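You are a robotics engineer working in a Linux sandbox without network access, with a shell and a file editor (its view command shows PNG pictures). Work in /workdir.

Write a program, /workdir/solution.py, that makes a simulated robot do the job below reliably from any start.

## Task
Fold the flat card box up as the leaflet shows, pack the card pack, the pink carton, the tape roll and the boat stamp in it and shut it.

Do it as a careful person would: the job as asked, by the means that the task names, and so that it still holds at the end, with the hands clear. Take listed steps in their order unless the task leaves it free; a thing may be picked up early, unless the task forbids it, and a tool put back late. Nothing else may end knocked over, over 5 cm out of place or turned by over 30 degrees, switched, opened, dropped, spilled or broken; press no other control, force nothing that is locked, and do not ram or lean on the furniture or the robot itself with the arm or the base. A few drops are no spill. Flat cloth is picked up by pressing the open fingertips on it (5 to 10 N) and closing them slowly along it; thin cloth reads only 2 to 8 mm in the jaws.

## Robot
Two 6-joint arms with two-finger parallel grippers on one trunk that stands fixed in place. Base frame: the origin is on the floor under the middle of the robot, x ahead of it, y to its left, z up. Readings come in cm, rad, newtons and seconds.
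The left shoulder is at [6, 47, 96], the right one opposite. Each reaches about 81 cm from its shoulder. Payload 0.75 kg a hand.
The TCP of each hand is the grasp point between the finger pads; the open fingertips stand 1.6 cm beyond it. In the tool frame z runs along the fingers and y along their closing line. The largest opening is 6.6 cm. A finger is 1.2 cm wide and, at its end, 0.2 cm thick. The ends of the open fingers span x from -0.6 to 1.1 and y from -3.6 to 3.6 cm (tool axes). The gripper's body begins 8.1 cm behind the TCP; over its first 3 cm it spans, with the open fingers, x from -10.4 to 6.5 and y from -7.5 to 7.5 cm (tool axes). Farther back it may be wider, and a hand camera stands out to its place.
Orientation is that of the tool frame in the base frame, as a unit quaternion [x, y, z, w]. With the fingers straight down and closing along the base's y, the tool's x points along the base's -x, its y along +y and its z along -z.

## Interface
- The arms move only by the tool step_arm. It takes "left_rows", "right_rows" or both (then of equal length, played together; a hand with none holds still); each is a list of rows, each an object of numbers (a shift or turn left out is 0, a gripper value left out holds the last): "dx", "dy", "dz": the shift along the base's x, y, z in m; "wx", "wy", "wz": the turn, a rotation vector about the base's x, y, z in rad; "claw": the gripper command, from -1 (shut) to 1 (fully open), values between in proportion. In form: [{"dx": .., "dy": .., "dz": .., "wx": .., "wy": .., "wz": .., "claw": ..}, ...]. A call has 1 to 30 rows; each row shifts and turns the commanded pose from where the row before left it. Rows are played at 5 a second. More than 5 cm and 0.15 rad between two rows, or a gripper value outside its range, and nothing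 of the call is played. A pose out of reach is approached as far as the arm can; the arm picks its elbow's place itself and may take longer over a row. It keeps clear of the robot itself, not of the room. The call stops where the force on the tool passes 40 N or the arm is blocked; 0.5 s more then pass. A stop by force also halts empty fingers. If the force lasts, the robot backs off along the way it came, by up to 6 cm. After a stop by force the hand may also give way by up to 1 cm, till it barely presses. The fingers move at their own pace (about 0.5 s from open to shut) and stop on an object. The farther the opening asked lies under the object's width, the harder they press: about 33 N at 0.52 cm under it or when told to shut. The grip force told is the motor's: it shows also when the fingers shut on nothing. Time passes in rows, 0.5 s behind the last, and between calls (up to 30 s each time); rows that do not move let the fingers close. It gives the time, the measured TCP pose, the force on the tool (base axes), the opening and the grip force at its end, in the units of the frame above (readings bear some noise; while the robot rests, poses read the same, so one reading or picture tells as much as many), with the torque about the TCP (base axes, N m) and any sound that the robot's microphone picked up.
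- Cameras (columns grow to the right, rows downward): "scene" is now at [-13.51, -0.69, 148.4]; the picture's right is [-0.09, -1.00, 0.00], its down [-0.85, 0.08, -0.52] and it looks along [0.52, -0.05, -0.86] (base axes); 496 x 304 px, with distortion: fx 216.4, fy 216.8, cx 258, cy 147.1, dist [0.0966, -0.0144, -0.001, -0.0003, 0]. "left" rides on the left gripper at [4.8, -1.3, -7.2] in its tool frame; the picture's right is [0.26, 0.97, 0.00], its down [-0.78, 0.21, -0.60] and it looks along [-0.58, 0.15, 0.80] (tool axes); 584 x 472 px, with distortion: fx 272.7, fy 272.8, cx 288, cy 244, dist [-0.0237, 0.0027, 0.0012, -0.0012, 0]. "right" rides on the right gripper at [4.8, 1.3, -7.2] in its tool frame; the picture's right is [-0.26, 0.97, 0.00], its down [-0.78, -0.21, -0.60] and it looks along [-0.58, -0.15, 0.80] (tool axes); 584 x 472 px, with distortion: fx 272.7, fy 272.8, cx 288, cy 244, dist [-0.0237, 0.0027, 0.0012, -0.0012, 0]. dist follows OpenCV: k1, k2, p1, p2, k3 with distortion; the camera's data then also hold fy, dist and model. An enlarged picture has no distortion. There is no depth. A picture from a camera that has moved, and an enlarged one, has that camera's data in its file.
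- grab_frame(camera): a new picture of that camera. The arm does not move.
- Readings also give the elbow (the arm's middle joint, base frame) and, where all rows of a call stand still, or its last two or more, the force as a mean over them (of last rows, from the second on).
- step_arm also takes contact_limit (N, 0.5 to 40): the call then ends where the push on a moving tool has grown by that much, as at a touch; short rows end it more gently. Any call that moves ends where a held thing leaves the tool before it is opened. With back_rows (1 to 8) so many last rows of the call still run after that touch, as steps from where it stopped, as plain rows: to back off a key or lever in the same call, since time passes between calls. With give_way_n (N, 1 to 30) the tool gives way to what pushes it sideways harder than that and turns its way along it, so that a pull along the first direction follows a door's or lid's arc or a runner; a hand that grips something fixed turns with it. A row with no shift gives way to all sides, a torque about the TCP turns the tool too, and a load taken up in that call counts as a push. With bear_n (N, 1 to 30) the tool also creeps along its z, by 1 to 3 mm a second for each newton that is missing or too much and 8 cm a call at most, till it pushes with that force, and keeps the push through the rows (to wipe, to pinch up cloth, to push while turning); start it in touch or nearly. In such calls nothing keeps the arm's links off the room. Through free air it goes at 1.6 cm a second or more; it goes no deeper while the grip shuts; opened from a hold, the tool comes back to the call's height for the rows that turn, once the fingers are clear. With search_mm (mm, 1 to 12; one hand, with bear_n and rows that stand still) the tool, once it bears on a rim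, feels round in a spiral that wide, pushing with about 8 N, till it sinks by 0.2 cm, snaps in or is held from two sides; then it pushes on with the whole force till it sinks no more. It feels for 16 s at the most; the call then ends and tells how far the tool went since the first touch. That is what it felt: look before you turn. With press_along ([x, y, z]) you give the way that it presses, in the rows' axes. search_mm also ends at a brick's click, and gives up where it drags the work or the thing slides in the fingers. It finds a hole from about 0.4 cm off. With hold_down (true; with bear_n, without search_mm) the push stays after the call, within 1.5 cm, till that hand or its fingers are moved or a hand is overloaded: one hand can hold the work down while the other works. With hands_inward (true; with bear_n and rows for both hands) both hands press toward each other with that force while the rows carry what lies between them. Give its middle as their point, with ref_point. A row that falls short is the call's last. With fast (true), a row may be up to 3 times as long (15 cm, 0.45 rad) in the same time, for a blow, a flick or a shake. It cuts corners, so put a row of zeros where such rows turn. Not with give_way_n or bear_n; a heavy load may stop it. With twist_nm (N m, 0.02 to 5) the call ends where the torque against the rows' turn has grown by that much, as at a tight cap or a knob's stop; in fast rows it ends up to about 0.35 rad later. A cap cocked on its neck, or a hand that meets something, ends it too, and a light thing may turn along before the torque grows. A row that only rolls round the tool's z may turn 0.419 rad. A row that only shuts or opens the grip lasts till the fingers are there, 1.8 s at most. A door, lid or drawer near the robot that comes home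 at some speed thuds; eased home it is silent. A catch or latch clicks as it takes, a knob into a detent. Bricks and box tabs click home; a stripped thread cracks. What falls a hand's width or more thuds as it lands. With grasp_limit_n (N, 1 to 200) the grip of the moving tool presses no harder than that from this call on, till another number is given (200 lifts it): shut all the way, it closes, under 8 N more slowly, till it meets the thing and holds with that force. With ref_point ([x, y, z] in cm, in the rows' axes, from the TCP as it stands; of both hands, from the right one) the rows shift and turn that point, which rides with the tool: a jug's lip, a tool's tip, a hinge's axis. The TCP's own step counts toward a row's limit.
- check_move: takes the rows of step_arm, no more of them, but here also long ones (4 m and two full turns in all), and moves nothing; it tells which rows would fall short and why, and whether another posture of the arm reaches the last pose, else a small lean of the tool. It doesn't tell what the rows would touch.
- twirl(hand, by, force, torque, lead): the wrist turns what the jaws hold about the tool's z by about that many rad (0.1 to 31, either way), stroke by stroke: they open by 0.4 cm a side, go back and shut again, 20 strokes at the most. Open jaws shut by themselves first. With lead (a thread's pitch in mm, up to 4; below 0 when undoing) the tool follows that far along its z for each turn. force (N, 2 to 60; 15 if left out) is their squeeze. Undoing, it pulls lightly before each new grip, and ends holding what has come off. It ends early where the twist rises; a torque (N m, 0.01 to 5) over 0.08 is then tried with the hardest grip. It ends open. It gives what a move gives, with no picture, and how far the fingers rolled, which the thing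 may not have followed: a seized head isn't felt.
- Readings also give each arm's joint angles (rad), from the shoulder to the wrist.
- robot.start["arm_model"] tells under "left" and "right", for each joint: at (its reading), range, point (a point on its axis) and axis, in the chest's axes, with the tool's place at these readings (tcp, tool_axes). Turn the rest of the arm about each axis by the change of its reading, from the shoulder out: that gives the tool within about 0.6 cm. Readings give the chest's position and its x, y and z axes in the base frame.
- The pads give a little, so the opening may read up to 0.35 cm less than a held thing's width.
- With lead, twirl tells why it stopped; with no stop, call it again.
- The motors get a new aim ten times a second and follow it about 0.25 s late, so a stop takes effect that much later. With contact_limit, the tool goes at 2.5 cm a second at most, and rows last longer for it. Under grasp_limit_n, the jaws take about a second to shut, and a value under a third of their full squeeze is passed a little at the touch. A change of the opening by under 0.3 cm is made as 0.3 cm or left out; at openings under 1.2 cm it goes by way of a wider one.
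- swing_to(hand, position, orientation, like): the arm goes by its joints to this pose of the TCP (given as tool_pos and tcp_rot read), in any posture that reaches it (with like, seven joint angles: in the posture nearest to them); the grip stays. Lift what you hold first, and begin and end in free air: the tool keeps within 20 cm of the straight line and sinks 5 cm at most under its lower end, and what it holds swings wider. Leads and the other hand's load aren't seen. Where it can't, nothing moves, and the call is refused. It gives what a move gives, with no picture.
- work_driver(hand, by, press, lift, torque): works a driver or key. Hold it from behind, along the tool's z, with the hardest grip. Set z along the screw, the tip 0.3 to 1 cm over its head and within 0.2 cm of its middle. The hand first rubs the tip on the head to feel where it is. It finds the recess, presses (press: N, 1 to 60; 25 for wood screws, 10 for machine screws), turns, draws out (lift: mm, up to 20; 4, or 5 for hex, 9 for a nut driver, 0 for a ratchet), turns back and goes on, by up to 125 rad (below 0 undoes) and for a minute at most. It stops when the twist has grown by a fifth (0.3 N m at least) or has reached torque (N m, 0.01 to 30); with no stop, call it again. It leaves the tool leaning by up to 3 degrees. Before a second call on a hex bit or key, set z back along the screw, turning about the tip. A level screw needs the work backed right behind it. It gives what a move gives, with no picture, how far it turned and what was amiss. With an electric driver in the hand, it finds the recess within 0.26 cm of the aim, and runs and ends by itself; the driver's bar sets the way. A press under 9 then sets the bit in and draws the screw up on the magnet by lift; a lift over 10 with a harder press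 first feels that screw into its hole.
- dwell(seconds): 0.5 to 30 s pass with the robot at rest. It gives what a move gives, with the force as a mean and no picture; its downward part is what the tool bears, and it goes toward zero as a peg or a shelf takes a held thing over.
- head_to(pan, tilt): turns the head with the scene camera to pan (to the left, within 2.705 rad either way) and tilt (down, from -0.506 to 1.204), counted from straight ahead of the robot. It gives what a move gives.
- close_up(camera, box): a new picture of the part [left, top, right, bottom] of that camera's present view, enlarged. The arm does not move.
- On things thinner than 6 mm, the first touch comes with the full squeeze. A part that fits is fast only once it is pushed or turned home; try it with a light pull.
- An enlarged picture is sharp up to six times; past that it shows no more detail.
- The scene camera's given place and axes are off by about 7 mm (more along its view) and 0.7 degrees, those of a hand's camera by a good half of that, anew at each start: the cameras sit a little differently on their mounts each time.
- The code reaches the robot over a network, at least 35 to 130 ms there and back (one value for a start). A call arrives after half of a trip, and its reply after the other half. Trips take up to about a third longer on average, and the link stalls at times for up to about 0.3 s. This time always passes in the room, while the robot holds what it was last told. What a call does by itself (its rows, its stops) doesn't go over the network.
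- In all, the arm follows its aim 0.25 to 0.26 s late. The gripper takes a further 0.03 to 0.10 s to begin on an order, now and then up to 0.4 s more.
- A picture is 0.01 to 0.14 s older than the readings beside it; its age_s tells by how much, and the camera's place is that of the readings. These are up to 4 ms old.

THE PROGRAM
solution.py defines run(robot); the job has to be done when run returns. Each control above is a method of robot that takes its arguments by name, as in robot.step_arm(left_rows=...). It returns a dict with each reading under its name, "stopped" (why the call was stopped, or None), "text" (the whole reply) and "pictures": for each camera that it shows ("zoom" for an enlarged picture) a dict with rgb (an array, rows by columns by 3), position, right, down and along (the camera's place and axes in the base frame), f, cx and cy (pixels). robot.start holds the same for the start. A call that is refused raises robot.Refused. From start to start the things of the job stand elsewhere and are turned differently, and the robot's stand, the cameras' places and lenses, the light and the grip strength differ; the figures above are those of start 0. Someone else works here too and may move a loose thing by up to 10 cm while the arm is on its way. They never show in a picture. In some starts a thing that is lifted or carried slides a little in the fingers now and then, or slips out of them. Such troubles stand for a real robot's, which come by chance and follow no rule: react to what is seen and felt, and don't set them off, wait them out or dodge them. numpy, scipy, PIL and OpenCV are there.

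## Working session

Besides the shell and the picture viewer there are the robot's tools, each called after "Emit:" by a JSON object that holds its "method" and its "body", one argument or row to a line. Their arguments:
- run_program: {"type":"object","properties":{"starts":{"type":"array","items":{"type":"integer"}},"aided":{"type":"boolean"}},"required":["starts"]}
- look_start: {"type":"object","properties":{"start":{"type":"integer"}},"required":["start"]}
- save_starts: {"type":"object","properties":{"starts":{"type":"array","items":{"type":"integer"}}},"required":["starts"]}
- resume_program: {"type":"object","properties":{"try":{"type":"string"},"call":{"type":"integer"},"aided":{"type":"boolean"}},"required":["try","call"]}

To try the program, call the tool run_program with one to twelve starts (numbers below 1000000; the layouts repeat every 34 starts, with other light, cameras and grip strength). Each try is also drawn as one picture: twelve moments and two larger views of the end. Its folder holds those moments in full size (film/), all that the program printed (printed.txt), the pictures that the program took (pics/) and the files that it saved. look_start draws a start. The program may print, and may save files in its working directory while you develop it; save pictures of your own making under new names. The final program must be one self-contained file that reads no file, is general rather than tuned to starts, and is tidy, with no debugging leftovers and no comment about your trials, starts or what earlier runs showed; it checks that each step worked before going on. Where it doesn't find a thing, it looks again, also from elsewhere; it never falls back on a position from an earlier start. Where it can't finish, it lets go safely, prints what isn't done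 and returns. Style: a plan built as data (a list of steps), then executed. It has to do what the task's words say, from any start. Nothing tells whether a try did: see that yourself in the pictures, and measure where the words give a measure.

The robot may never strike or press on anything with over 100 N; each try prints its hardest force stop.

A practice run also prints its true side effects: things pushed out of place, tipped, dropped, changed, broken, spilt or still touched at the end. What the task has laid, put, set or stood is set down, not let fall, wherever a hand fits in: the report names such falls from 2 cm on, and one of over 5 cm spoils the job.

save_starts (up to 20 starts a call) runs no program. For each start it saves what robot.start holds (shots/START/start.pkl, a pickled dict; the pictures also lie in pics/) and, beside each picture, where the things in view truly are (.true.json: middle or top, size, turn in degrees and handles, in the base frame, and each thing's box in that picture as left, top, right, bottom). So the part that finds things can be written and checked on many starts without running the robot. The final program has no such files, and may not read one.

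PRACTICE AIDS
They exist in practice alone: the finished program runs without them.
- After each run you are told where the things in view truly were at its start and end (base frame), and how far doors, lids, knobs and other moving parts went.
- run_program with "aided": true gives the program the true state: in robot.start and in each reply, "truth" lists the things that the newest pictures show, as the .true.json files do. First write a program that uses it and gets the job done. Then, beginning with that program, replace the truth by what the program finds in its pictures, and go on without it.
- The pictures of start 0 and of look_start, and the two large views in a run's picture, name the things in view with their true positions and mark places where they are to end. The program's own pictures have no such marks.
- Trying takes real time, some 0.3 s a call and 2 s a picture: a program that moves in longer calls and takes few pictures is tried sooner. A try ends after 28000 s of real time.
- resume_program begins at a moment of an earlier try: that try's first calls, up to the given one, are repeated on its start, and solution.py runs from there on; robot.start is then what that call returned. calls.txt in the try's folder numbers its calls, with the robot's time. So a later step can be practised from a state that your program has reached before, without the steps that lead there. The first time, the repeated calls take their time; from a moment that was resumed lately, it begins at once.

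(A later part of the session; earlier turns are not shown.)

```bash
cd /workdir && cat dev/core.py dev/box.py
```

```text
from collections import namedtuple
from contextlib import suppress

import cv2
import numpy as np
from scipy.spatial.distance import cdist
from scipy.spatial.transform import Rotation

UP = np.array([0.0, 0.0, 1.0])
TABLE = 74.0                # height of the table top
DECK_X, DECK_Z = 17.5, 82.5  # front edge and top of the robot's own deck
TIP = 1.6                   # the fingertips stand this far beyond the TCP
OPEN = 6.6
STILL = [{"dx": 0.0}]
NOWHERE = np.array([[0.0, 0.0, 500.0]])


class Trouble(Exception):
    """A step could not be done as planned."""


def unit(v):
    v = np.asarray(v, float)
    return v / np.linalg.norm(v)


def turn(vector):
    return cv2.Rodrigues(np.asarray(vector, float))[0]


def rotvec(R):
    return Rotation.from_matrix(R).as_rotvec()


def about(axis, degrees):
    return turn(unit(axis) * np.radians(degrees))


def heading(degrees):
    return np.array([np.cos(np.radians(degrees)), np.sin(np.radians(degrees)), 0])


def wrapped(degrees, period=360):
    return (degrees + period / 2) % period - period / 2


def cross(a, b):
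    return np.array([a[1] * b[2] - a[2] * b[1], a[2] * b[0] - a[0] * b[2], a[0] * b[1] - a[1] * b[0]])


def frame(z, y):
    """Tool axes with the fingers along z and the closing line as near to y as may be."""
    z = unit(z)
    y = unit(np.asarray(y, float) - z * np.dot(y, z))
    return np.stack([cross(y, z), y, z], 1)


class Arm:
    """Closed-form kinematics, elbow up and wrist bent one way only.

    Joints: heading, upper arm's elevation, elbow bend, forearm roll, wrist bend, tool roll.
    `errors` holds the joints' offsets, then the shift and the tilt of the arm's foot.
    """
    LOW = np.array([-3.0, 0.165, 0.12, -3.0, 0.2, -3.0])
    HIGH = np.array([3.0, 2.9, 2.85, 3.0, 2.15, 3.0])
    STIFFNESS = np.array([250, 250, 280, 150, 200, 150])    # N m per rad

    def __init__(self, shoulder, lengths, errors=np.zeros(11)):
        self.upper, self.fore, self.hand = lengths
        self.offsets, self.shoulder, self.foot = errors[:6], shoulder + errors[6:9], turn(np.r_[errors[9:11], 0])

    @staticmethod
    def axes(heading, elevation):
        c, s, ce, se = np.cos(heading), np.sin(heading), np.cos(elevation), np.sin(elevation)
        return np.array([[ce * c, ce * s, se], [-s, c, 0], [-se * c, -se * s, ce]])

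    def joints(self, p, R):
        _, y, z = R.T @ self.foot
        a, b, w = self.upper, self.fore, (p - self.shoulder) @ self.foot - z * self.hand
        d, heading, slope = np.linalg.norm(w), np.arctan2(w[1], w[0]), np.arctan2(w[2], np.hypot(w[0], w[1]))
        up, down = np.arccos(np.clip([(a * a + d * d - b * b) / (2 * a * d), (b * b + d * d - a * a) / (2 * b * d)], -1, 1))
        f, s, n = self.axes(heading, slope - down)
        roll, bend = np.arctan2(z @ s, -z @ n), np.arccos(min(1.0, z @ f))
        pin = s * np.cos(roll) + n * np.sin(roll)
        return np.array([heading, slope + up, up + down, roll, bend, np.arctan2(cross(pin, y) @ z, pin @ y)]) - self.offsets

    def links(self, q):
        """Elbow, wrist, TCP and tool axes."""
        q = q + self.offsets
        elbow = self.shoulder + self.upper * self.foot @ self.axes(q[0], q[1])[0]
        f, s, n = self.axes(q[0], q[1] - q[2]) @ self.foot.T
        z = np.cos(q[4]) * f + np.sin(q[4]) * (s * np.sin(q[3]) - n * np.cos(q[3]))
        pin = s * np.cos(q[3]) + n * np.sin(q[3])
        y = pin * np.cos(q[5]) + cross(z, pin) * np.sin(q[5])
        wrist = elbow + self.fore * f
        return elbow, wrist, wrist + self.hand * z, np.array([cross(y, z), y, z]).T

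    def pose(self, q):
        return self.links(q)[2:]

    def give(self, q, force):
        """How far (cm) the command has to lie beyond the fingertips for them to push with this force (N)."""
        def tips(q):
            p, R = self.pose(q)
            return p + TIP * R[:, 2]
        J = np.array([(tips(q + d) - tips(q)) / 0.1 for d in np.eye(6) * 1e-3]).T
        return 100 * J @ (J.T @ force / self.STIFFNESS)

    def reined(self, pose):
        """The pose, drawn level toward the shoulder if it would stretch the arm too far."""
        p, R, width = pose
        w = p - R[:, 2] * self.hand - self.shoulder
        beyond = np.hypot(*w[:2]) - np.sqrt(max(0, (self.upper + self.fore - 1.0) ** 2 - w[2] ** 2))
        return p - max(0, beyond) * unit(w * (1, 1, 0)), R, width

    def slack(self, q):
        return min((q - self.LOW).min(), (self.HIGH - q).min())

    def balls(self, q, width):
        """Spheres (x, y, z, radius) round the gripper and forearm; the first two are the fingertips."""
        elbow, wrist, p, R = self.links(q)
        half = width / 2
        tool = np.array([(0, s * (half + y), z, r) for y, z, r in
                         ((0.3, 0.8, 0.6), (0.7, -1.2, 1.0), (1.2, -3.6, 1.6), (1.1, -6.3, 1.8)) for s in (-1, 1)]
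                        + [(-0.3, y, -9.4, 2.3) for y in (-5.6, -2.8, 0, 2.8, 5.6)]
                        + [(-5, 0, -11, 2.2), (-8.3, 0, -10.6, 2.9), (5, 0, -8.3, 1.9), (6, 0, -11, 2.3),
                           (0, 0, -13, 3), (0, 0, -17, 3)])
        tool[:, :3] = p + tool[:, :3] @ R.T
        return np.vstack([tool] + [np.r_[wrist + (elbow - wrist) * t, 3.5] for t in np.linspace(0, 1, 6)])


def between(way, step, swing):
    """Poses along straight legs through the waypoints (position, axes, opening)."""
    for (p, R, w), (goal, G, w1) in zip(way, way[1:]):
        shift, spin = goal - p, rotvec(G @ R.T)
        n = int(max(1, np.ceil(np.linalg.norm(shift) / step), np.ceil(np.linalg.norm(spin) / swing)))
        for t in np.arange(1, n + 1) / n:
            yield p + shift * t, turn(spin * t) @ R, w + (w1 - w) * t


class Hand:
    """One arm with its gripper.

    `motors` is the arm as it is read and commanded, `arm` as it truly stands.
    Commands lead the wanted pose by the joints' friction and sag, and by `push` against a resistance.
    """

    def __init__(self, bot, side, model):
        self.bot, self.side = bot, side
        points = np.vstack([model["point"][1::2], model["tcp"]]) + bot.last["chest position"]
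        self.build = points[0], np.linalg.norm(np.diff(points, axis=0), axis=1)
        self.motors = self.arm = Arm(*self.build)
        self.errors = np.zeros(17)
        self.sag = np.radians([0, 0.9, -0.5, 0, 0, 0])
        self.band = np.radians([0.15, 0.7, 0.35, 0.2, 0.25, 0.2])
        self.doubt = np.array([np.diag(np.radians([0.3, band]) ** 2) for band in (0.1, 0.25, 0.15, 0.1, 0.1, 0.1)])
        self.restart()
        self.learnt_at = self.q

    def correct(self, errors):
        """Take these errors of the arm (11) and of its camera's mount (6) into account from now on."""
        self.errors, self.arm = errors, Arm(*self.build, errors)
        self.aim = (*self.pose, self.aim[2])

    def restart(self):
        """Go on from the measured pose after a call that has moved the command by itself."""
        self.aim, self.play, self.push, self.lost = (*self.pose, self.opening), np.zeros(6), np.zeros(6), True
        self.command = self.motors.pose(self.q + self.sag)

    def resume(self):
        """Take the measured pose for the commanded one, so that the next move makes up for what is missing."""
        self.aim, self.lost = (*self.pose, self.aim[2]), True
        self.command = self.motors.pose(self.q + self.sag + self.band * self.play + self.push)

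    @property
    def reading(self):
        last = self.bot.last
        return np.array(last[self.side + "_tool_pos"], float), Rotation.from_quat(last[self.side + "_tcp_rot"]).as_matrix()

    @property
    def q(self):
        return self.motors.joints(*self.reading)

    @property
    def pose(self):
        return self.arm.pose(self.q)

    @property
    def balls(self):
        return self.arm.balls(self.q, self.opening)

    @property
    def opening(self):
        return self.bot.last[self.side + "_gripper_width"]

    @property
    def grip(self):
        return self.bot.last[self.side + "_finger_force"]

    @property
    def force(self):
        return np.array(self.bot.last[self.side + "_force"], float)

    def rows(self, poses):
        """The rows that lead through these poses; the hand takes it that they will be played."""
        q, (c, C), play, rows = self.arm.joints(*self.aim[:2]), self.command, self.play, []
        for p, R, width in poses:
            goal = self.arm.joints(p, R)
            if self.arm.slack(goal) < min(0, self.arm.slack(q)) - 0.05 or np.abs(goal - q).max() > 1.0:
                raise Trouble(f"the {self.side} arm can't get to {np.round(p)}")
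            play, q = np.clip(play + (goal - q) / 0.002, -1, 1), goal
            a, A = self.motors.pose(q + self.band * play + self.sag + self.push)
            d = np.r_[(a - c) / 100, rotvec(A @ C.T)]
            n = int(np.ceil(max(np.linalg.norm(d[:3]) / 0.049, np.linalg.norm(d[3:]) / 0.147, 1e-6)))
            row = dict(zip(("dx", "dy", "dz", "wx", "wy", "wz"), map(float, d / n)))
            rows += [dict(row, claw=float(np.clip(2 * width / OPEN - 1, -1, 1)))] * n
            c, C = a, A
        self.command, self.aim, self.play = (c, C), (p, R, width), play
        return rows

    def play_rows(self, poses, free):
        if free:
            self.push = np.zeros(6)
        rows = self.rows(poses)
        for i in range(0, len(rows), 30):
            stopped = self.bot.step({self: rows[i:i + 30]})
            if stopped:
                return stopped
        if free:
            self.learn()
        return None

    def learn(self):
        """Update sag and friction band of each joint from where a move through free air has ended."""
        q = self.q
        if self.lost or np.abs(self.motors.joints(*self.command) - q).max() > 0.1:
            self.command, self.lost = self.motors.pose(q + self.sag + self.band * self.play), False
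        self.doubt[:, 0, 0] += np.radians(0.05 + 1.0 * np.abs(q - self.learnt_at).max()) ** 2
        h = np.c_[np.ones(6), self.play]
        gain = np.einsum("jab,jb->ja", self.doubt, h)
        gain /= (gain * h).sum(1, keepdims=True) + np.radians(0.12) ** 2
        lead = self.motors.joints(*self.command) - q
        self.band = np.clip(self.band + gain[:, 1] * (lead - self.sag - self.band * self.play), 0, np.radians(1.3))
        self.sag = lead - self.band * self.play
        self.doubt -= np.einsum("ja,jb,jbc->jac", gain, h, self.doubt)
        self.aim, self.learnt_at = (*self.pose, self.aim[2]), q

    def move(self, way, step=3.0, swing=0.11, free=False):
        """Straight legs through the waypoints; returns why it was stopped, if it was."""
        return self.play_rows(between([self.aim] + list(way), step, swing), free)


class Bot:
    """The robot, and what it has found out about the room."""

    def __init__(self, robot, models):
        self.robot, self.last, self.clicks = robot, robot.start, 0
        self.hands = self.left, self.right = [Hand(self, side, models[side]) for side in ("left", "right")]
        self.wide, self.scene_shift, self.scene_turn = None, np.zeros(3), np.eye(3)
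        self.inward, self.edge, self.things = UP, 0.0, NOWHERE
        self.box = self.board = self.board_home = None
        self.done = set()

    def other(self, hand):
        return self.left if hand is self.right else self.right

    def call(self, name, **arguments):
        reply = getattr(self.robot, name)(**arguments)
        if "left_tool_pos" in reply:
            self.last = reply
        self.clicks += reply.get("text", "").count("click")
        return reply

    def step(self, rows, **options):
        """Play each hand's rows together; returns why they were cut short, if they were."""
        count = max(map(len, rows.values()))
        reply = self.call("step_arm", **{hand.side + "_rows": part + STILL * (count - len(part)) for hand, part in rows.items()}, **options)
        stopped = reply["stopped"] or next((key for key in reply if "out of reach" in key), None)
        if stopped or options:
            for hand in rows:
                hand.restart()
        return stopped


# ---------------------------------------------------------------- the card box

CARD = 0.28                 # thickness of the card
HALF_U, HALF_V, WALL = 8.65, 6.66, 4.32


def oblong(u0, u1, v0, v1):
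    return [(u0, v0), (u1, v0), (u1, v1), (u0, v1)]


def blank():
    """Panels of the flat blank: parent, a point of the crease, outward direction and outline.

    u runs along the front wall to the right, v from the front wall to the lid.
    """
    tab = [(-8.0, -15.85), (-6.35, -15.85), (-6.35, -16.15), (-2.9, -16.15), (-2.9, -15.85)]
    panels = {
        "floor": (None, (0, 0), (0, 0), oblong(-HALF_U, HALF_U, -HALF_V, HALF_V)),
        "front wall": ("floor", (0, -HALF_V), (0, -1), oblong(-8.75, 8.75, -10.96, -HALF_V)),
        "wall top": ("front wall", (0, -10.96), (0, -1), oblong(-8.3, 8.3, -11.64, -10.96)),
        "inner wall": ("wall top", (0, -11.64), (0, -1),
                       [(-8.3, -11.64)] + tab + [(-u, v) for u, v in tab[::-1]] + [(8.3, -11.64)]),
        "back wall": ("floor", (0, HALF_V), (0, 1), oblong(-HALF_U, HALF_U, HALF_V, 10.98)),
        "lid": ("back wall", (0, 10.98), (0, 1), oblong(-8.21, 8.21, 10.98, 23.25)),
        "lid flap": ("lid", (0, 23.25), (0, 1), [(-7.75, 23.25), (7.75, 23.25), (6.55, 26.7), (-6.55, 26.7)]),
    }
    right = {
        "side": ("floor", (HALF_U, 0), (1, 0), oblong(HALF_U, 12.98, -6.31, 6.31)),
        "front ear": ("side", (10.85, -6.31), (0, -1),
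                      [(8.93, -6.31), (8.93, -12), (11.8, -12), (12.78, -10), (12.78, -6.31)]),
        "back ear": ("side", (10.85, 6.31), (0, 1),
                     [(8.93, 6.31), (12.78, 6.31), (12.78, 9.4), (11.8, 11.35), (8.93, 11.35)]),
        "lid wing": ("lid", (8.21, 17.1), (1, 0), [(8.21, 11.6), (8.9, 11.8), (9.6, 12.3), (10.3, 13.05), (11.0, 14.2),
                                                   (11.7, 15.5), (11.7, 21.3), (8.21, 22.6)]),
    }
    for hand, sign in (("right", 1), ("left", -1)):
        for name, (parent, crease, out, outline) in right.items():
            panels[f"{hand} {name}"] = (f"{hand} side" if parent == "side" else parent, (sign * crease[0], crease[1]),
                                        (sign * out[0], out[1]), [(sign * u, v) for u, v in outline][::sign])
    return {name: (parent, np.r_[crease, 0.0], np.r_[out, 0.0], np.c_[outline, np.zeros(len(outline))])
            for name, (parent, crease, out, outline) in panels.items()}


PANELS = blank()
CREASES = [name for name in PANELS if name != "floor"]
# the angles that the locked front wall keeps
ROLLED = {"front wall": 89, "wall top": 84, "inner wall": 96, "right side": 89, "left side": 89, "right front ear": 89.5, "left front ear": 89.5}


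def spread(outline, step):
    """Points over a panel and along its rim."""
    low, high = outline.min(0), outline.max(0)
    grid = [(u, v) for u in np.arange(low[0] + step / 2, high[0], step) for v in np.arange(low[1] + step / 2, high[1], step)]
    inner = [(u, v, 0) for u, v in grid if cv2.pointPolygonTest(outline[:, :2].astype(np.float32), (u, v), False) > 0]
    rim = [a + (b - a) * t for a, b in zip(outline, np.roll(outline, -1, 0))
           for t in np.arange(0, 1, step / max(step, np.linalg.norm(b - a)))]
    return np.array(inner + rim)


DOTS = {name: spread(panel[3], 1.5) for name, panel in PANELS.items()}


class Box:
    """Where the floor's middle is, how its axes lie, and the angle of each crease in degrees."""

    def __init__(self, middle, axes, angles=None):
        self.middle, self.axes = np.array(middle, float), np.array(axes, float)
        self.angles = dict(dict.fromkeys(CREASES, 0.0), **(angles or {}))

    @property
    def yaw(self):
        return np.degrees(np.arctan2(self.axes[1, 0], self.axes[0, 0]))

    def folded(self, angles):
        return Box(self.middle, self.axes, dict(self.angles, **angles))

    def moved(self, middle, yaw):
        return Box(middle, about(UP, yaw), self.angles)

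    def place(self, name):
        """Rotation and shift that take a panel's points from the flat blank to the room."""
        parent, crease, out, _ = PANELS[name]
        if parent is None:
            return self.axes, self.middle
        R, t = self.place(parent)
        F = about(cross(out, UP), self.angles[name])
        return R @ F, t + R @ (crease - F @ crease)

    def point(self, name, u, v, w=0.0):
        R, t = self.place(name)
        return R @ (u, v, w) + t

    def hinge(self, name):
        """The crease's middle, the way the panel would point unfolded, and the way it folds to."""
        parent, crease, out, _ = PANELS[name]
        R, t = self.place(parent)
        return R @ crease + t, R @ out, R[:, 2]

    def dots(self, names=PANELS):
        return np.vstack([DOTS[name] @ R.T + t for name in names for R, t in [self.place(name)]])
```

```bash
cd /workdir && cat dev/plan.py dev/fold.py
```

```text
# ---------------------------------------------------------------- choosing and reaching poses

CHOSE = []  # dbg
FINGERS = 8                 # the first spheres of an arm are those of its fingers


def leaning(closing, lean=(0, 0, 0)):
    """Tool axes: fingers down, then the wrist leant along `lean`, whose length is in degrees."""
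    R, degrees = frame(-UP, closing), np.linalg.norm(lean)
    return about(cross(UP, lean), degrees) @ R if degrees > 1e-6 else R


def at(point, R, width=0.0, finger=0):
    """The pose that has the fingertips' middle, or with finger = 1 or -1 that fingertip, at the point."""
    return point - R @ (0, finger * width / 2, TIP), R, width


def shifted(pose, shift):
    return pose[0] + shift, pose[1], pose[2]


def gap_to_dots(balls, dots):
    return cdist(balls[:, :3], dots).min(1) - balls[:, 3]


def crowding(balls, others):
    gaps = cdist(balls[:, :3], others[:, :3]) - balls[:, 3:] - others[:, 3]
    return max(0.0, 1 - (gaps.min() - 1.0) / 3.0)


class Keep:
    """Points of the box to keep off: all of them with the gripper's body, those that stand up with the fingers too.

    The fingers may touch the panels named in `worked`.
    """

    def __init__(self, boxes, worked=(), goods=()):
        self.body = np.vstack([box.dots() for box in boxes if box] + [NOWHERE])
        rest = np.vstack([box.dots([name]) for box in boxes if box for name in PANELS if name not in worked] + [NOWHERE])
        self.fingers = np.vstack([rest[rest[:, 2] > TABLE + 2.2]] + [good.dots() for good in goods])


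def off_deck(balls):
    return (np.hypot(np.maximum(0, balls[:, 0] - DECK_X), np.maximum(0, balls[:, 2] - DECK_Z)) - balls[:, 3]).min()


def strain(hand, pose, keep, aloft=False):
    """How cramped a pose is (0 is free, 1 touches the room, the box or a joint's end), and the arm's spheres."""
    bot = hand.bot
    q = hand.arm.joints(*pose[:2])
    balls = hand.arm.balls(q, pose[2])
    z, r, deck = balls[:, 2], balls[:, 3], off_deck(balls) - 1.0
    if deck < 5:
        deck = min(deck, off_deck(hand.motors.balls(q, pose[2])) - 1.9)   # the robot's own guard goes by the motors
    body = slice(0 if aloft else FINGERS, None)
    beside = np.maximum(0, bot.edge - balls[:, :3] @ bot.inward)
    gaps = [(hand.arm.slack(q), 0.3),
            (deck, 1.6),
            ((np.hypot(beside, np.maximum(0, z - TABLE)) - r)[body].min() - 0.3, 1.5),
            ((beside - r)[z < TABLE - 0.2].min(initial=9), 1.2),
            (gap_to_dots(balls[body], bot.things).min() - 0.5, 2.0),
            (gap_to_dots(balls[body], keep.body).min(), 1.5),
            (gap_to_dots(balls[:FINGERS], keep.fingers).min(), 1.2)]
    hand.why = int(np.argmax([1 - gap / wanted for gap, wanted in gaps]))  # dbg
    return max(max(0.0, 1 - gap / wanted) for gap, wanted in gaps), balls


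def rate(hand, make, settings, keep):
    """The workable settings of a stroke, best first: (cost, setting, spheres swept).

    `settings` holds pairs of an extra cost and the arguments with which `make` gives the stroke's poses.
    """
    rated = []
    why = [0] * 8  # dbg
    for extra, setting in settings:
        worst, swept, q0 = 0.0, [], None
        for pose in make(*setting):
            q = hand.arm.joints(*pose[:2])
            cramped, balls = strain(hand, pose, keep)
            worst, q0 = max(worst, cramped, 0 if q0 is None else np.abs(q - q0).max() - 1.2), q
            swept.append(balls)
            if worst >= 1:
                why[hand.why if cramped >= 1 else 7] += 1  # dbg
                break
        else:
            rated.append((extra + worst ** 2, setting, np.vstack(swept)))
    if not rated: CHOSE[:] = 'none fits', hand.side, why  # dbg
    return sorted(rated, key=lambda r: r[0])


def best_pair(firsts, seconds):
    """The least cost, and the settings for it, at which two hands can work and keep apart."""
    best, least = None, np.inf
    for a in firsts:
        for b in seconds:
            if a[0] + b[0] >= least:
                break
            crowded = crowding(a[2], b[2])
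            if crowded < 1 and a[0] + b[0] + crowded ** 2 < least:
                best, least = (a[1], b[1]), a[0] + b[0] + crowded ** 2
                parts = (a[0], b[0], crowded)  # dbg
    if best is None:
        raise Trouble("there is no room for the hands")
    CHOSE[:] = np.array(parts), best  # dbg
    return least, *best


def choose(hand, make, settings, keep):
    """The best setting of a stroke while the other hand stays where it is."""
    return best_pair(rate(hand, make, settings, keep), [(0, None, hand.bot.other(hand).balls)])[1]


def travel(hand, goal, box):
    """Through free air to the goal, by the shortest of a few routes that keeps clear."""
    arm, width = hand.arm, goal[2]
    q0, q1 = arm.joints(*hand.aim[:2]), arm.joints(*goal[:2])

    def raised(q, by):
        return q + by * np.array([0, 1, -0.3 * (q[2] > 0.6), 0, 0, 0])

    def drawn_in(q):
        return np.r_[q[0], 1.7, 2.0, 0, 1.25, (q0[5] + q1[5]) / 2]

    routes = [[]] + [[raised(q0, by), raised(q1, by)] for by in (0.1, 0.2, 0.35)]
    routes += [[raised(q0, by), drawn_in(q0), drawn_in(q1), raised(q1, by)] for by in (0.1, 0.3)]
    if abs(q1[0] - q0[0]) > 0.9:
        routes = routes[-2:]
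    best, least = None, np.inf
    others, keep = hand.bot.other(hand).balls, Keep([box])

    def cramped(pose):
        own, balls = strain(hand, pose, keep, aloft=True)
        return max(own, crowding(balls, others))

    floor = max(0.3, *(cramped((*arm.pose(q), width)) for q in (q0, q1)))
    for route in routes:
        stops, poses = [q0] + route + [q1], []
        for a, b in zip(stops, stops[1:]):
            n = int(max(1, np.abs(b - a) @ [1, 0.7, 0.7, 0.7, 0.7, 0.7] / 0.13, abs(b[0] - a[0]) / 0.07))
            poses += [(*arm.pose(a + (b - a) * t), width) for t in np.arange(1, n + 1) / n]
        worst = max(map(cramped, poses))
        if worst < least:
            best, least = poses, worst
        if worst <= floor + 0.1:
            break
    if least > max(1.0, floor + 0.1):
        raise Trouble(f"the {hand.side} hand finds no free way")
    if hand.play_rows(best, True):
        raise Trouble(f"the {hand.side} hand met something on its way")


def leeway(bot, box):
    """How far (cm) the box is from the deck, from the other things, and from tipping off the table."""
    dots = box.dots()
    raised = dots[dots[:, 2] > TABLE + 2.6]
    return min(raised[:, 0].min(initial=99) - DECK_X - 0.3, cdist(dots[:, :2], bot.things[:, :2]).min() - 0.8,
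               box.middle @ bot.inward - bot.edge - 4)


def fitted_in(bot, box):
    """The box shifted as little as will give it room."""
    shifts = sorted((np.array([x, y, 0.0]) for x in range(-5, 6) for y in range(-5, 8)), key=np.linalg.norm)
    best, least = None, np.inf
    for shift in shifts:
        if np.linalg.norm(shift) >= least:
            break
        moved = Box(box.middle + shift, box.axes, box.angles)
        cost = np.linalg.norm(shift) + 8 * max(0, 1.0 - leeway(bot, moved))
        if cost < least:
            best, least = moved, cost
    return best


def passage(bot, box, middle, yaw):
    """States of the box on a clear way over the table to that place."""
    spin = wrapped(yaw - box.yaw)
    count = int(max(abs(spin) / 12, np.linalg.norm(middle - box.middle) / 4)) + 1
    return [box] + [fitted_in(bot, box.moved(box.middle + (middle - box.middle) * t, box.yaw + spin * t))
                    for t in np.arange(1, count + 1) / count]


# ---------------------------------------------------------------- strokes: the poses of a hand, given the box

def grip_pose(box, name, along, reach, width, skew, flip, off=0.0):
    """Jaws about a panel, the tips `reach` from its crease and `off` to its outer side."""
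    c, out, normal = box.hinge(name)
    axis = cross(out, normal)
    F = about(axis, box.angles[name])
    R = F @ about(normal, skew) @ frame(-out, normal * flip)
    return at(c + axis * along + F @ (out * reach - normal * off), R, width)


def backed(pose, by):
    return shifted(pose, -by * pose[1][:, 2])


def pin_stroke(box, name):
    def make(u, v, tilt, toward, spin):
        return [at(box.point(name, u, v, CARD / 2), leaning(heading(spin), heading(toward) * tilt))]
    return make


def pin_settings(spots):
    leans = [(0, 0)] + [(tilt, toward) for tilt in (15, 30) for toward in range(0, 360, 45)]
    return [(cost + tilt / 150, (u, v, tilt, toward, spin))
            for cost, u, v in spots for tilt, toward in leans for spin in range(0, 360, 45)]


def skews(limit, step=10):
    return [(abs(skew) / 100, (skew, flip)) for skew in range(-limit, limit + 1, step) for flip in (1, -1)]


def start_stroke(box):
    """Take the overhanging right front ear in the jaws and turn the right side up by it."""
    def make(skew, flip):
        def pose(angle, width, off=0.0):
            return grip_pose(box.folded({"right side": angle}), "right side", 9.0, 1.6, width, skew, flip, off)
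        return [backed(pose(45, 6, 2), 4), pose(45, 6, 2), pose(45, 2.5, 0.6), pose(45, 0)] + \
               [pose(angle, 0) for angle in (60, 75, 90, 100, 85, 70, 52)] + [pose(52, 3), backed(pose(52, 3), 5)]
    return make


def wall_stroke(name, along, boxes, reach=2.0):
    """Take a wall in the jaws, lead it through these states of the box and let go."""
    def make(skew, flip):
        def pose(box, width):
            low = np.clip((75 - box.angles[name]) / 25, 0, 1)
            return grip_pose(box, name, along, reach, width, skew, flip, -0.33 if name == "front wall" else -0.22 * low * width)
        return [backed(pose(boxes[0], 3), 4), pose(boxes[0], 3)] + [pose(box, 0) for box in boxes] + \
               [pose(boxes[-1], 2), backed(pose(boxes[-1], 2), 5)]
    return make


def hinged(box, name, by):
    """The box with that panel left where it is and all the rest turned up about its crease."""
    c, out, normal = box.hinge(name)
    F = about(cross(out, normal), -by)
    return Box(c + F @ (box.middle - c), F @ box.axes, dict(box.angles, **{name: box.angles[name] + by}))


def press_stroke(box, name, length):
    """One finger pad pushes a raised panel over, and its tip lays it flat."""
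    c, out, normal = box.hinge(name)
    axis, start = cross(out, normal), box.angles[name] - 8

    def make(along, first, last, skew, flip):
        def pose(angle):
            lean = np.interp(angle, [45, 110], [first, last])
            L, F = about(axis, -lean), about(axis, angle)
            way = L @ -normal if angle < 90 - lean else F @ -out
            edge = c + axis * along + F @ (out * length - normal * CARD / 2)
            point = edge + way * min(np.interp(angle, [40, 70], [1.3, 0.9]), (edge[2] - TABLE - 0.45) / max(0.1, -way[2]))
            return at(point, L @ about(out, skew) @ frame(-normal, out * flip), 4.0, flip)
        poses = [pose(angle) for angle in np.linspace(start, 136, int((136 - start) / 12) + 2)]
        return [shifted(poses[0], out * 1.2)] + poses
    return make


def ear_stroke(box, name):
    """One fingertip drags an ear round, low down so that the side wall stays up.

    A back ear is then pinched to the side wall. A front ear is let back, so that it will lean on the front wall.
    """
    crease, out = PANELS[name][1:3]
    inward, out, up = box.axes @ (-np.sign(crease[0]), 0, 0), box.axes @ out, box.axes[:, 2]
    foot, radius = box.point("floor", np.sign(crease[0]) * HALF_U, crease[1]), 4.1 if "front" in name else 3.4
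    spin = cross(out, inward)

    def make(skew, last, flip):
        def pose(angle):
            late, F = np.interp(angle, [48, 90], [0, 1]), about(spin, np.clip(angle, -25, 25))
            R = leaning(inward * flip, (1 - late) * F @ (skew * out - 31 * inward) + late * (skew * out - last * inward))
            width = np.interp(angle, [45, 90], [0, 6])
            height = max(np.interp(angle, [0, 90], [1.1, 1.5]), 1.1 + width * flip * R[2, 1])
            return at(foot + radius * about(spin, angle) @ out + up * height, R, width, flip)
        first = min(box.angles[name], 100) - 30
        poses = [pose(angle) for angle in np.linspace(first, 130, int((130 - first) / 15) + 2)]
        R = poses[-1][1]
        if "front" in name:
            return poses + [at(foot + radius * about(spin, angle) @ out + up * 1.7, R, 6.0, flip) for angle in (95, 58)]
        return poses + [at(foot - out * 3.0 + inward * 0.3 + up * 1.6, R, width) for width in (3.5, 0.0)]
    return make


FRONT = ("front wall", "wall top", "inner wall")
# The wall's top is creased while the wall lies low; a wall that stood up straight would push the ears in.
ROLL = np.array([(12, 8, 6), (18, 24, 9), (21, 42, 12), (14, 55, 12), (6, 70, 12), (3, 86, 12), (16, 84, 11), (31, 80, 10), (46, 75, 10),
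                 (60, 70, 10), (72, 67, 10), (80, 68, 12), (85, 75, 13), (87, 84, 14), (88, 85, 19), (88, 86, 30), (88, 88, 42), (88, 88, 54)])


def roll_stroke(box):
    """One finger lifts the front wall and rolls its inner part over; then the jaws pinch the two together, low down."""
    U, V, W = box.axes.T
    now = np.array([box.angles[name] for name in FRONT])

    def make(u, first, last, skew, flip):
        def pose(angles):
            total, bent = sum(angles), box.folded(dict(zip(FRONT, angles)))
            lean = np.interp(total, [26, 55, 75, 85, 160, 190], [first, 24, 14, 8, last, 0])
            R = about(U, lean) @ about(V, skew) @ frame(-W, V * flip)
            inset = np.interp(total, [140, 185, 192, 204, 218, 230], [1.7, 1.1, 0.95, 0.85, 0.6, 0.3])
            point = bent.point("inner wall", u, -15.85, -CARD / 2)
            if total < 110 - lean:      # the card's edge lies on the finger's slanting back
                point += np.interp(total, [55, 85], [1.5, 1.8]) * R[:, 2] - 0.5 * flip * R[:, 1]
            else:
                point += inset * bent.place("inner wall")[0][:, 1]
            return at(point, R, np.interp(total, [120, 170, 185, 192, 204, 218, 230], [0, 5.8, 5.4, 4.5, 4.2, 4.0, 3.6]), flip)

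        def span(wall, width):
            """The jaws span a wall that is rolled already, the outer finger on its face."""
            R = about(U, 20) @ about(V, skew) @ frame(-W, V * flip)
            return at(box.folded({"front wall": wall}).point("front wall", u, -HALF_V - 3.1, -CARD / 2), R, width, -flip)

        if now[1] + now[2] > 80:
            wide = shifted(span(now[0], OPEN), -V * 1.2)
            poses = [backed(wide, 4), wide] + [span(angle, OPEN) for angle in np.linspace(now[0], 88, 3)]
            poses += [backed(span(88, OPEN), 0.3), backed(span(88, 4.1), 0.3)] + [pose(angles) for angles in ROLL[-3:]]
        else:
            poses = [pose(now)] + [pose(angles) for angles in ROLL if sum(angles) > sum(now) + 8 and angles[0] > now[0] - 12]
            poses.insert(0, shifted(poses[0], -V * 2.5))
        return poses + [at(box.point("floor", u, v, 0.5), poses[-1][1], width) for v, width in ((-5.5, 3.0), (-5.95, 2.0), (-6.35, 0.0))]
    return make


def click_stroke(box):
    """The lower fingertip of the slightly open jaws comes down on the front wall's top; the second pose is where it strives to."""
    def make(u, tilt, toward, spin):
        R = leaning(heading(box.yaw + spin), heading(box.yaw + toward) * tilt)
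        return [at(box.point("floor", u, -6.45, WALL + height), R, 1.2, -np.sign(R[2, 1])) for height in (0.35, -1.0)]
    return make


def tipped(box, by):
    """The box tipped forward over the foot of its front wall."""
    F, foot = about(box.axes[:, 0], by), box.point("floor", 0, -HALF_V)
    return Box(foot + F @ (box.middle - foot), F @ box.axes, box.angles)


def lift_stroke(box, first):
    """Take the raised lid's end in the jaws and stand the back wall up by it, pulling so that the lid stays straight."""
    def make(along, skew, flip):
        def pose(angle, width, pull=0.0):
            return grip_pose(box.folded({"back wall": angle, "lid": 0}), "lid", along, 10.3 + pull, width, skew, flip)
        return [backed(pose(first, OPEN), 9), pose(first, OPEN), pose(first + 4, 0)] + \
               [pose(angle, 0, 0.7) for angle in (first + 10, 75, 88, 99)] + [pose(angle, 0, 0.3) for angle in (80, 65, 50)] + \
               [pose(50, 3), backed(pose(50, 3), 7)]
    return make


def bend_stroke(box, name, last):
    """Take a wing or the flap of the lid in the jaws, turn it about its crease and let it spring back."""
    def make(along, skew, flip, lid):
        def pose(angle, width):
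            back = box.angles["back wall"] + lid * np.clip(angle / last, 0, 1)
            return grip_pose(box.folded({name: angle, "back wall": back}), name, along, 1.8, width, skew, flip)
        first, rest = box.angles[name], 0.565 * last - 2
        return [backed(pose(first, 4), 6), pose(first, 4)] + [pose(angle, 0) for angle in np.linspace(first, last, 8)] + \
               [pose(angle, 0) for angle in np.linspace(last, rest, 4)[1:]] + [pose(rest, 2), backed(pose(rest, 2), 6)]
    return make


def pinch_stroke(box, name):
    """One finger lies behind the lid, the other on the rim of a wing or the flap: shutting, they crease it sharply."""
    def make(along, skew, flip, behind, upright):
        lift = max(0, upright - box.angles["back wall"] - box.angles["lid"])

        def pose(angle, wider, raised=1.0):
            c, out, normal = box.folded({key: box.angles[key] + raised * lift / 2 for key in ("back wall", "lid")}).hinge(name)
            axis = cross(out, normal)
            back = c + axis * along - out * behind - normal * CARD / 2
            span = c + axis * along + about(axis, angle) @ (out * 3.45 - normal * CARD / 2) - back
            tilt = np.degrees(np.arctan2(span @ out, span @ normal)) - 8 * np.cos(np.radians(skew))
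            F = about(axis, -max(0, tilt - (1 - raised) * lift * (name == "lid flap")))
            R, width = F @ about(normal, skew) @ frame(-out, normal * flip), np.clip(span @ F @ normal + wider, 0, OPEN)
            return at(back - F @ normal * max(0, wider) / 2 * (1 - raised * (lift > 0)), R, width, -flip)
        first = box.angles[name]
        last = pose(175, -1)
        return [backed(pose(first, 1.4, 0), 6), pose(first, 1.4, 0), pose(first, 1.0, 0.5), pose(first, 0.6)] + \
               [pose(angle, -0.3) for angle in np.linspace(first + 5, 160, 7)] + [last, last] + \
               [pose(angle, 0) for angle in (160, 145, 130, 115, 100)] + [pose(90, 1.2, 0.5), backed(pose(90, 1.2, 0.5), 6)]
    return make


TUCK = [(63, 60), (64, 76), (65, 92), (66, 104), (68, 112), (72, 112), (76, 110)]


def shut_stroke(box):
    """The shut fingers push the lid up and over. Then the jaws open: one finger stays on the lid, one backs the back wall."""
    U, V, W = box.axes.T
    back, lid = box.angles["back wall"], box.angles["lid"]

    def make(u, skew, flip):
        def axes(lean):
            return about(U, -lean) @ frame(-W, V * flip) @ about((0, 1, 0), skew)

        def push(back, lid, off=0.0):
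            total = back + lid
            bent, v = box.folded({"back wall": back, "lid": lid}), 10.98 + np.interp(total, [70, 110], [10.3, 7.5])
            point = bent.point("lid", u, v, -np.interp(total, [45, 75], [1.3, 0.2]) - off)
            return at(point, axes(np.interp(total, [110, 150], [50, 15])))

        def straddle(lid, behind=CARD / 2, below=0.9):
            slope = np.radians(90 - lid)
            lean = slope + np.arcsin((CARD / 2 - behind * np.sin(slope) + below * np.cos(slope)) / OPEN)
            return at(box.point("floor", u, HALF_V + behind, WALL - below), axes(np.degrees(lean)), OPEN, flip)

        totals = [total for total in range(50, 151, 10) if total > back + lid + 4]
        backs = np.interp(totals, [back + lid, 115, 130], [back, 80, 90])
        first = push(back, lid, 1.2)
        return [backed(first, 6), first] + [push(b, total - b) for b, total in zip(backs, totals)] + \
               [straddle(62, 0.9, -1.5), straddle(62, 1.0, 0.7)] + [straddle(lid) for lid, _ in TUCK + [(80, 0), (86, 0)]]
    return make


def tuck_stroke(box):
    """The fingertips first bear on the front wall's top, then push the flap in behind it."""
    U, V, W = box.axes.T

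    def make(u, lean, skew, flip):
        R = about(U, lean) @ about(V, skew) @ frame(-W, V * flip)

        def pose(lid, flap, off=0.0):
            bent = box.folded({"back wall": 90, "lid": lid, "lid flap": max(flap, box.angles["lid flap"])})
            return at(bent.point("lid flap", u, 25.5, -CARD / 2 - 0.1 - off), R)
        hold = at(box.point("floor", u, -6.25, WALL + CARD / 2), R, 1.2, flip)
        return [hold, backed(hold, 5), pose(*TUCK[0], 1.5)] + [pose(*angles) for angles in TUCK]
    return make
```

```bash
cd /workdir && cat dev/steps.py
```

```text
# ---------------------------------------------------------------- the steps

def slide(bot, goal):
    """Both hands bear on the flat blank and draw it over the table."""
    box, ways = bot.box, {}
    states = [box.moved(box.middle + (goal.middle - box.middle) * t, box.yaw + wrapped(goal.yaw - box.yaw) * t) for t in np.linspace(0, 1, 15)]
    for hand, spot, spin in ((bot.left, (-2, 16), 0), (bot.right, (4, 0), 120)):
        ways[hand] = [at(point, natural(hand, point, spin)) for state in states for point in [state.point("floor", *spot, CARD / 2)]]
        hover(hand, ways[hand][0], box)
    confirm(bot)
    draw(bot, ways, 6)


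def carry(bot, goal):
    """One hand takes a raised wall and leads the box by it, all the way or as far as it easily can."""
    box, options = bot.box, []
    states, keep = passage(bot, box, goal.middle, goal.yaw), Keep([box], PANELS)
    for count in range(len(states), 1, -1):
        undone = 0.7 * (len(states) - count) / (len(states) - 1)
        if any(option[0] < undone + 0.1 for option in options):
            break
        options += [(cost + crowding(swept, bot.other(hand).balls) + undone, hand, make(*setting))
                    for hand in bot.hands for name in SIDES if box.angles[name] > 35 for make in [wall_stroke(name, -1, states[:count])]
                    for cost, setting, swept in rate(hand, make, skews(40), keep)[:1]]
    if not options:
        raise Trouble("there is no room to move the box")
    cost, hand, way = min(options, key=lambda option: option[0])
    log('   carry', hand.side, '%.2f' % cost, len(way) - 4, len(states))  # dbg
    hover(hand, way[0], box)
    confirm(bot)
    alight(hand, way[0])
    seize(hand, way[1:3])
    lead(hand, way[3:])
    rise(hand)


def pinned(hand, make, settings, keep, box, panel, spots, pin_keep=None):
    """Choose a stroke and a hold for the other hand, set the hold, and bring the hand to the stroke's start."""
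    holder, hold = hand.bot.other(hand), pin_stroke(box, panel)
    cost, setting, spot = best_pair(rate(hand, make, settings, keep), rate(holder, hold, pin_settings(spots), pin_keep or Keep([box])))
    yield cost
    way, (spot,) = make(*setting), hold(*spot)
    hover(hand, way[0], box)
    hover(holder, spot, box)
    confirm(hand.bot)
    pin(holder, spot)
    alight(hand, way[0])
    return way


def start_side(bot, box):
    way = yield from pinned(bot.right, start_stroke(box), skews(30), Keep([box], PANELS), box, "floor", [(0, -2, 4), (0, 2, 5), (0.02, -6, 4)])
    lead(bot.right, way[1:])
    rise(bot.right)
    rise(bot.left)


def start_left_side(bot, box):
    """The left side stays pinned to the table while the rest is turned up by the right side."""
    angle = box.angles["right side"]
    up = [hinged(box, "left side", a).folded({"right side": angle - a * 0.1}) for a in (0, 10, 20, 30, 40, 48, 55, 61, 52, 43, 34)]
    down = [hinged(box, "left side", a) for a in (24, 12, 0)]
    way = yield from pinned(bot.right, wall_stroke("right side", -1.5, up + down), skews(40), Keep([box], PANELS), box, "left side",
                 [(0, -10.4, v) for v in (0, 4, -4)], Keep(up[:9:2], ("floor",)))
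    seize(bot.right, way[1:3])
    lead(bot.right, way[3:2 + len(up)], 1.5)
    shot(bot)  # dbg
    rise(bot.left)
    lead(bot.right, way[2 + len(up):], 1.5)
    rise(bot.right)


def press_side(bot, box, side, name):
    hand = getattr(bot, side)
    sign = 1 if "left" in name else -1
    settings = [(abs(skew) / 100 + abs(last - 20) / 200 + abs(first - 25) / 200 + abs(along) / 100, (along, first, last, skew, flip))
                for along in (-3, 0, 3) for first in (15, 30) for last in (10, 25) for skew in range(-30, 31, 15) for flip in (1, -1)]
    way = yield from pinned(hand, press_stroke(box, name, 4.33), settings, Keep([box], PANELS), box, "floor",
                    [(0, sign * 3, v) for v in (-4, 0, 4)])
    out = box.hinge(name)[1]
    urge(hand, way[1:])
    bear(hand, 22, unit(-UP - 0.4 * out))
    shot(bot)  # dbg
    p, R = hand.pose
    lead(hand, [(p + UP * z + out * x, R, 4.0) for x, z in ((1, 3), (3, 5), (3, 9))], 2.0, True)
    rise(bot.other(hand))


def ear_spots(name):
    u, v = (-1 if "right" in name else 1), (1 if "front" in name else -1)
    return [(0, u * a, v * b) for a, b in ((4, 3), (0, 3), (4, -2))] + [(0.05, u * a, v * b) for a, b in ((5, 10), (0, 10), (5, 14))]


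EAR_SETTINGS = [(abs(skew) / 100 + abs(last) / 100, (skew, last, flip))
                for skew in range(-10, 41, 10) for last in (-10, 0, 10) for flip in (1, -1)]


def fold_ear(bot, box, side, name):
    hand = getattr(bot, side)
    way = yield from pinned(hand, ear_stroke(box, name), EAR_SETTINGS, Keep([box], (name, PANELS[name][0])), box, "floor", ear_spots(name))
    urge(hand, way[1:-2], 0.03)
    ease(hand)
    lead(hand, way[-2:])
    shot(bot)  # dbg
    p, R, _ = way[-1]
    lead(hand, [(p, R, 2.0), (p + UP * 5, R, 2.0)], 1.5)
    rise(hand, 3)
    rise(bot.other(hand))


ROLL_SETTINGS = [(abs(skew - 20) / 100 + abs(first - 40) / 100 + last / 150, (4, first, last, skew, flip))
                 for first in (30, 40) for last in (0, 15) for skew in (10, 20, 30) for flip in (1, -1)]
ROLL_SPOTS = [(abs(v) / 30 + abs(u) / 40, u, v) for u in (-3, 0) for v in (0, 2)]
CLICK_SETTINGS = [(abs(u + 4) / 30 + tilt / 200 + abs(np.sin(np.radians(spin))) / 5, (u, tilt, toward, spin))
                  for u in (-6, -5, -4, -3) for tilt in (10, 18, 26, 35) for toward in (150, 180, 210) for spin in range(0, 360, 30)]


def pinch_wall(hand, way):
    """With the inner finger low down, shut the jaws on both plies of the front wall; tells whether they have them."""
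    for _ in range(2):
        ease(hand)
        urge(hand, way[:1], 0.02)
        ease(hand)
        knead(hand, way[1:])
        if 0.55 < hand.opening < 1.15:
            return True
    return False


def lock_tabs(bot, box):
    """The left hand bears on the wall's top while the right one's jaws work the tabs to and fro over their slots."""
    left, right = bot.hands
    V = box.axes[:, 1]
    bear(right, 4, hold_down=True)
    for _ in range(2):
        rise(left, 6, UP)
        rolled = Box(box.middle + V * ((right.pose[0] - box.middle) @ V + 6.38), box.axes, dict(box.angles, **dict.fromkeys(FRONT, 90)))
        press = click_stroke(rolled)
        spot, _ = press(*choose(left, press, CLICK_SETTINGS, Keep([rolled], PANELS)))
        log('   press', *CHOSE)  # dbg
        hover(left, spot, rolled, 3)
        pin(left, spot, 13)
        ease(right)
        p, R = right.pose
        for width in (1.25, 0, 2.2, 0, 1.6, 0):
            knead(right, [(p, R, width)], 3)
            if bot.clicks >= 2:
                return


def roll_front(bot, box):
    """The right hand rolls the wall and pinches its tabs over their slots; the left one presses them home."""
    left, right = bot.hands
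    way = yield from pinned(right, roll_stroke(box), ROLL_SETTINGS, Keep([box], FRONT + ("right front ear",)), box, "floor", ROLL_SPOTS)
    urge(right, way[1:-3], 0.04)
    if pinch_wall(right, way[-3:]):
        lock_tabs(bot, box)
    rise(left, 6, UP)
    p, R = right.pose
    knead(right, [(p + UP * z, R, 2.5 if bot.clicks >= 2 else OPEN) for z in (0.3, 5)])
    rise(right, 3)


FLOOR_SPOTS = [(abs(v - 2) / 40, u, v) for u in (-3, 0, 3) for v in (-2, 0, 2, 4)]
LIFT_SETTINGS = [(abs(skew) / 100 + abs(along) / 50, (along, skew, flip)) for along in (-3, 0, 3) for skew in range(-45, 46, 15) for flip in (1, -1)]


def bend_settings(name):
    if "wing" in name:
        sign = 1 if "right" in name else -1
        return [(abs(skew - 65) / 100 + abs(lid) / 100, (-1.7 * sign, skew * sign, flip, lid))
                for skew in (45, 55, 65, 75) for flip in (1, -1) for lid in (0, 20)]
    return [(abs(skew) / 200 + abs(lid) / 100, (along, skew, flip, lid))
            for along in (-3, 0, 3) for skew in range(-60, 61, 15) for flip in (1, -1) for lid in (0, -20)]


def in_air(bot, hand, box, make, settings):
    holder, hold = bot.other(hand), pin_stroke(box, "floor")
    cost, setting, spot = best_pair(rate(hand, make, settings, Keep([box], PANELS)), rate(holder, hold, pin_settings(FLOOR_SPOTS), Keep([box])))
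    yield cost
    way = make(*setting)
    travel(hand, backed(way[0], 2), box)
    hover(holder, hold(*spot)[0], box)
    confirm(bot)
    pin(holder, hold(*spot)[0])
    settle(hand, way[0])
    knead(hand, way[1:-2])
    shot(bot)  # dbg
    lead(hand, way[-2:], 1.2)
    rise(hand, 3)
    rise(holder)


def raise_back(bot, box):
    """One hand tips the tray so that the other can take the lid's end."""
    slope = box.angles["back wall"] + 0.72 * box.angles["lid"]
    tilt = max(0, 38 - slope) * 0.55
    tip = wall_stroke("front wall", 0, [tipped(box, tilt * share) for share in (0, 0.5, 1, 0.5, 0)])
    lift, keep = lift_stroke(box, np.clip(slope, 38, 60)), Keep([box], PANELS)
    cost, held, lifted = best_pair(rate(bot.right, tip, skews(40), keep), rate(bot.left, lift, LIFT_SETTINGS, keep))
    yield cost
    hold, way = tip(*held), lift(*lifted)
    travel(bot.left, backed(way[0], 2), box)
    hover(bot.right, hold[0], box)
    confirm(bot)
    settle(bot.left, way[0])
    alight(bot.right, hold[0])
    seize(bot.right, hold[1:3])
    urge(bot.right, hold[3:5], 0.04)
    shot(bot)  # dbg
    lead(bot.left, way[:2], 1.5)
    ease(bot.right)
    lead(bot.right, hold[5:7])
    seize(bot.left, way[2:3])
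    knead(bot.left, way[3:-2], 1)
    lead(bot.left, way[-2:], 1.5)
    lead(bot.right, hold[7:])
    rise(bot.right)


def bend(bot, box, side, name, last):
    return in_air(bot, getattr(bot, side), box, bend_stroke(box, name, last), bend_settings(name))


def pinch_settings(name):
    if "wing" in name:
        sign = 1 if "right" in name else -1
        return [(abs(skew - 80) / 100, (-1.7 * sign, skew * sign, flip, 3.2, 0)) for skew in (60, 70, 80, 90) for flip in (1, -1)]
    return [(abs(skew) / 200 + (upright - 70) / 100, (along, skew, flip, 3.6, upright))
            for along in (-3, 0, 3) for skew in range(-45, 46, 15) for flip in (1, -1) for upright in (70, 80, 90)]


def crease(bot, box, side, name):
    return in_air(bot, getattr(bot, side), box, pinch_stroke(box, name), pinch_settings(name))


SHUT_SETTINGS = [(abs(skew) / 100 + abs(u) / 50, (u, skew, flip)) for u in (-2, 0) for skew in range(-30, 31, 15) for flip in (1, -1)]
TUCK_SETTINGS = [(abs(skew) / 100 + abs(lean - 45) / 100 + abs(u) / 50, (u, lean, skew, flip))
                 for u in (0, 2) for lean in (35, 45) for skew in range(-30, 31, 15) for flip in (1, -1)]


def shut(bot, box):
    left, right = bot.hands
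    push, tuck = shut_stroke(box), tuck_stroke(box)
    cost, pushed, tucked = best_pair(rate(left, push, SHUT_SETTINGS, Keep([box.folded({"back wall": 0, "lid": 0})], PANELS)),
                                     rate(right, tuck, TUCK_SETTINGS, Keep([box, box.folded({"back wall": 90, "lid": 50})], PANELS)))
    yield cost
    way, front = push(*pushed), tuck(*tucked)
    travel(left, way[0], box)
    hover(right, front[0], box)
    confirm(bot)
    pin(right, front[0], 12)
    settle(left, way[0])
    first = -len(TUCK) - 2
    knead(left, way[1:first + 1], 1)
    shot(bot)  # dbg
    rise(right, 5, -right.pose[1][:, 2])
    settle(right, front[2])
    urge_both(bot, way[first:-2], front[3:])
    shot(bot)  # dbg
    urge(left, way[-2:-1])
    ease(right)
    rise(right, 6, -right.pose[1][:, 2])
    urge(left, way[-1:])
    shot(bot)  # dbg
    ease(left)
    rise(left)


LID_SPOTS = [(abs(u) / 30, u, 21.3) for u in (0, 3)]


def press_lid(bot, box):
    """The fingertips push the lid's front home."""
    box = box.folded({"back wall": 90, "lid": 90})
    press = pin_stroke(box, "lid")
    spot, = press(*choose(bot.right, press, pin_settings(LID_SPOTS), Keep([box], PANELS)))
    yield 0
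    spot = shifted((*spot[:2], 2.0), UP * CARD)
    hover(bot.right, spot, bot.box)
    confirm(bot)
    alight(bot.right, shifted(spot, UP * 2))
    bear(bot.right, 10)
    shot(bot)  # dbg
    bot.done.add("lid")
    rise(bot.right)


def drag(bot, hand, good, shift, others=()):
    make = drag_stroke(hand, good, shift)
    way = make(*choose(hand, make, drag_settings(good), Keep([bot.box], goods=others)))
    log('   drag', shift, *CHOSE)  # dbg
    hover(hand, way[0], bot.box, 4)
    draw(bot, {hand: way}, 4)


def set_down(hand, pose):
    """Lower a held thing till it is at the pose or rests on something, and open the jaws."""
    held = (*pose[:2], 0.0)
    lead(hand, [shifted(held, UP * 2.4)], 2.0, True)
    settle(hand, shifted(held, UP * 2.2))
    for height in (1.5, 0.8, 0.3, -0.1):
        lead(hand, [shifted(held, UP * height)])
        if hand.pose[0][2] - hand.aim[0][2] > 0.5:
            break
    ease(hand)
    knead(hand, [(*hand.pose, pose[2])], 3)


def pack(bot, box, name):
    """Put a thing at its place in the box; one that is out of easy reach is first drawn nearer."""
    yield 0
    keep = Keep([box], PANELS)
    for _ in range(3):
        good = find_good(bot, name)
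        options = [(cost, hand, setting) for hand in bot.hands
                   for cost, setting, _ in rate(hand, take_stroke(good, box), take_settings(name), keep)[:1]]
        hand = min(bot.hands, key=lambda hand: np.linalg.norm(hand.arm.shoulder - good.foot))
        toward = (hand.arm.shoulder - good.foot) * (1, 1, 0)
        far = np.linalg.norm(toward) - 57.5
        log('   options', [(round(c, 2), h.side, s) for c, h, s in options], far)  # dbg
        if far < 2 or any(cost < 0.7 for cost, _, _ in options):
            break
        drag(bot, hand, good, unit(toward) * far)
    if not options:
        raise Trouble(f"there is no room to take the {name}")
    _, hand, setting = min(options, key=lambda option: option[0])
    travel(hand, take_stroke(good, box)(*setting)[0], box)
    good = seen_again(hand, good)
    way = take_stroke(good, box)(*setting)
    alight(hand, way[1])
    knead(hand, [(*way[1][:2], 0.0)], 3)
    if abs(hand.opening - good.width(setting[0])) > 0.5:
        raise Trouble(f"the {name} isn't in the jaws")
    over = [(*pose[:2], 0.0) for pose in way[2:-2]]
    lead(hand, over, 2.0, True)
    try:
        confirm(bot)
    except Trouble:
        lead(hand, over[::-1], 2.0, True)
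        set_down(hand, way[1])
        raise
    set_down(hand, way[-2])
    lead(hand, way[-1:], 1.5, True)
    seen_again(hand, Good(name, box.point("floor", *GOODS[name][1], CARD / 2), good.yaw + spin_to_place(good, box, *setting)))
    bot.done.add(name)


def move_board(bot, place):
    """The right hand draws the board to a place, with its fingertips between the goods."""
    park(bot)
    find_board(bot)
    others = [find_good(bot, name) for name in GOODS if name not in bot.done]
    drag(bot, bot.right, bot.board, place - bot.board.foot, others)
    park(bot)
    note_room(bot)
    find_board(bot)


def board_place(bot, boxes, cost):
    """Of the places on the table to which the board has a way clear of these boxes, the one with the least cost."""
    board, taken = bot.board, np.vstack([box.dots() for box in boxes])[:, :2]
    dots, there = board.dots(), cdist(bot.board.dots()[:, :2], bot.box.dots()[:, :2]).min()
    places = sorted(grid(board.foot, 20, 1.0, TABLE).reshape(-1, 3), key=cost)
    for place in places:
        if place @ bot.inward - bot.edge > 6 and cdist((dots + place - board.foot)[:, :2], taken).min() > 1.5 and all(
                cdist((dots + (place - board.foot) * t)[:, :2], bot.box.dots()[:, :2]).min() > min(1, there - 0.1) for t in (0.25, 0.5, 0.75)):
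            return place
    raise Trouble("there is no room for the board")


def board_reach(bot, place):
    return np.linalg.norm((place - bot.right.arm.shoulder)[:2])


def fetch_board(bot, box):
    yield 0
    find_board(bot)
    move_board(bot, board_place(bot, [box], lambda place: max(52, board_reach(bot, place)) + 0.2 * np.linalg.norm(place - bot.board.foot)))


def return_board(bot, _):
    yield 0
    move_board(bot, bot.board_home.foot)


def board_is_home(bot):
    return np.linalg.norm(bot.board.foot - bot.board_home.foot) < 2
```

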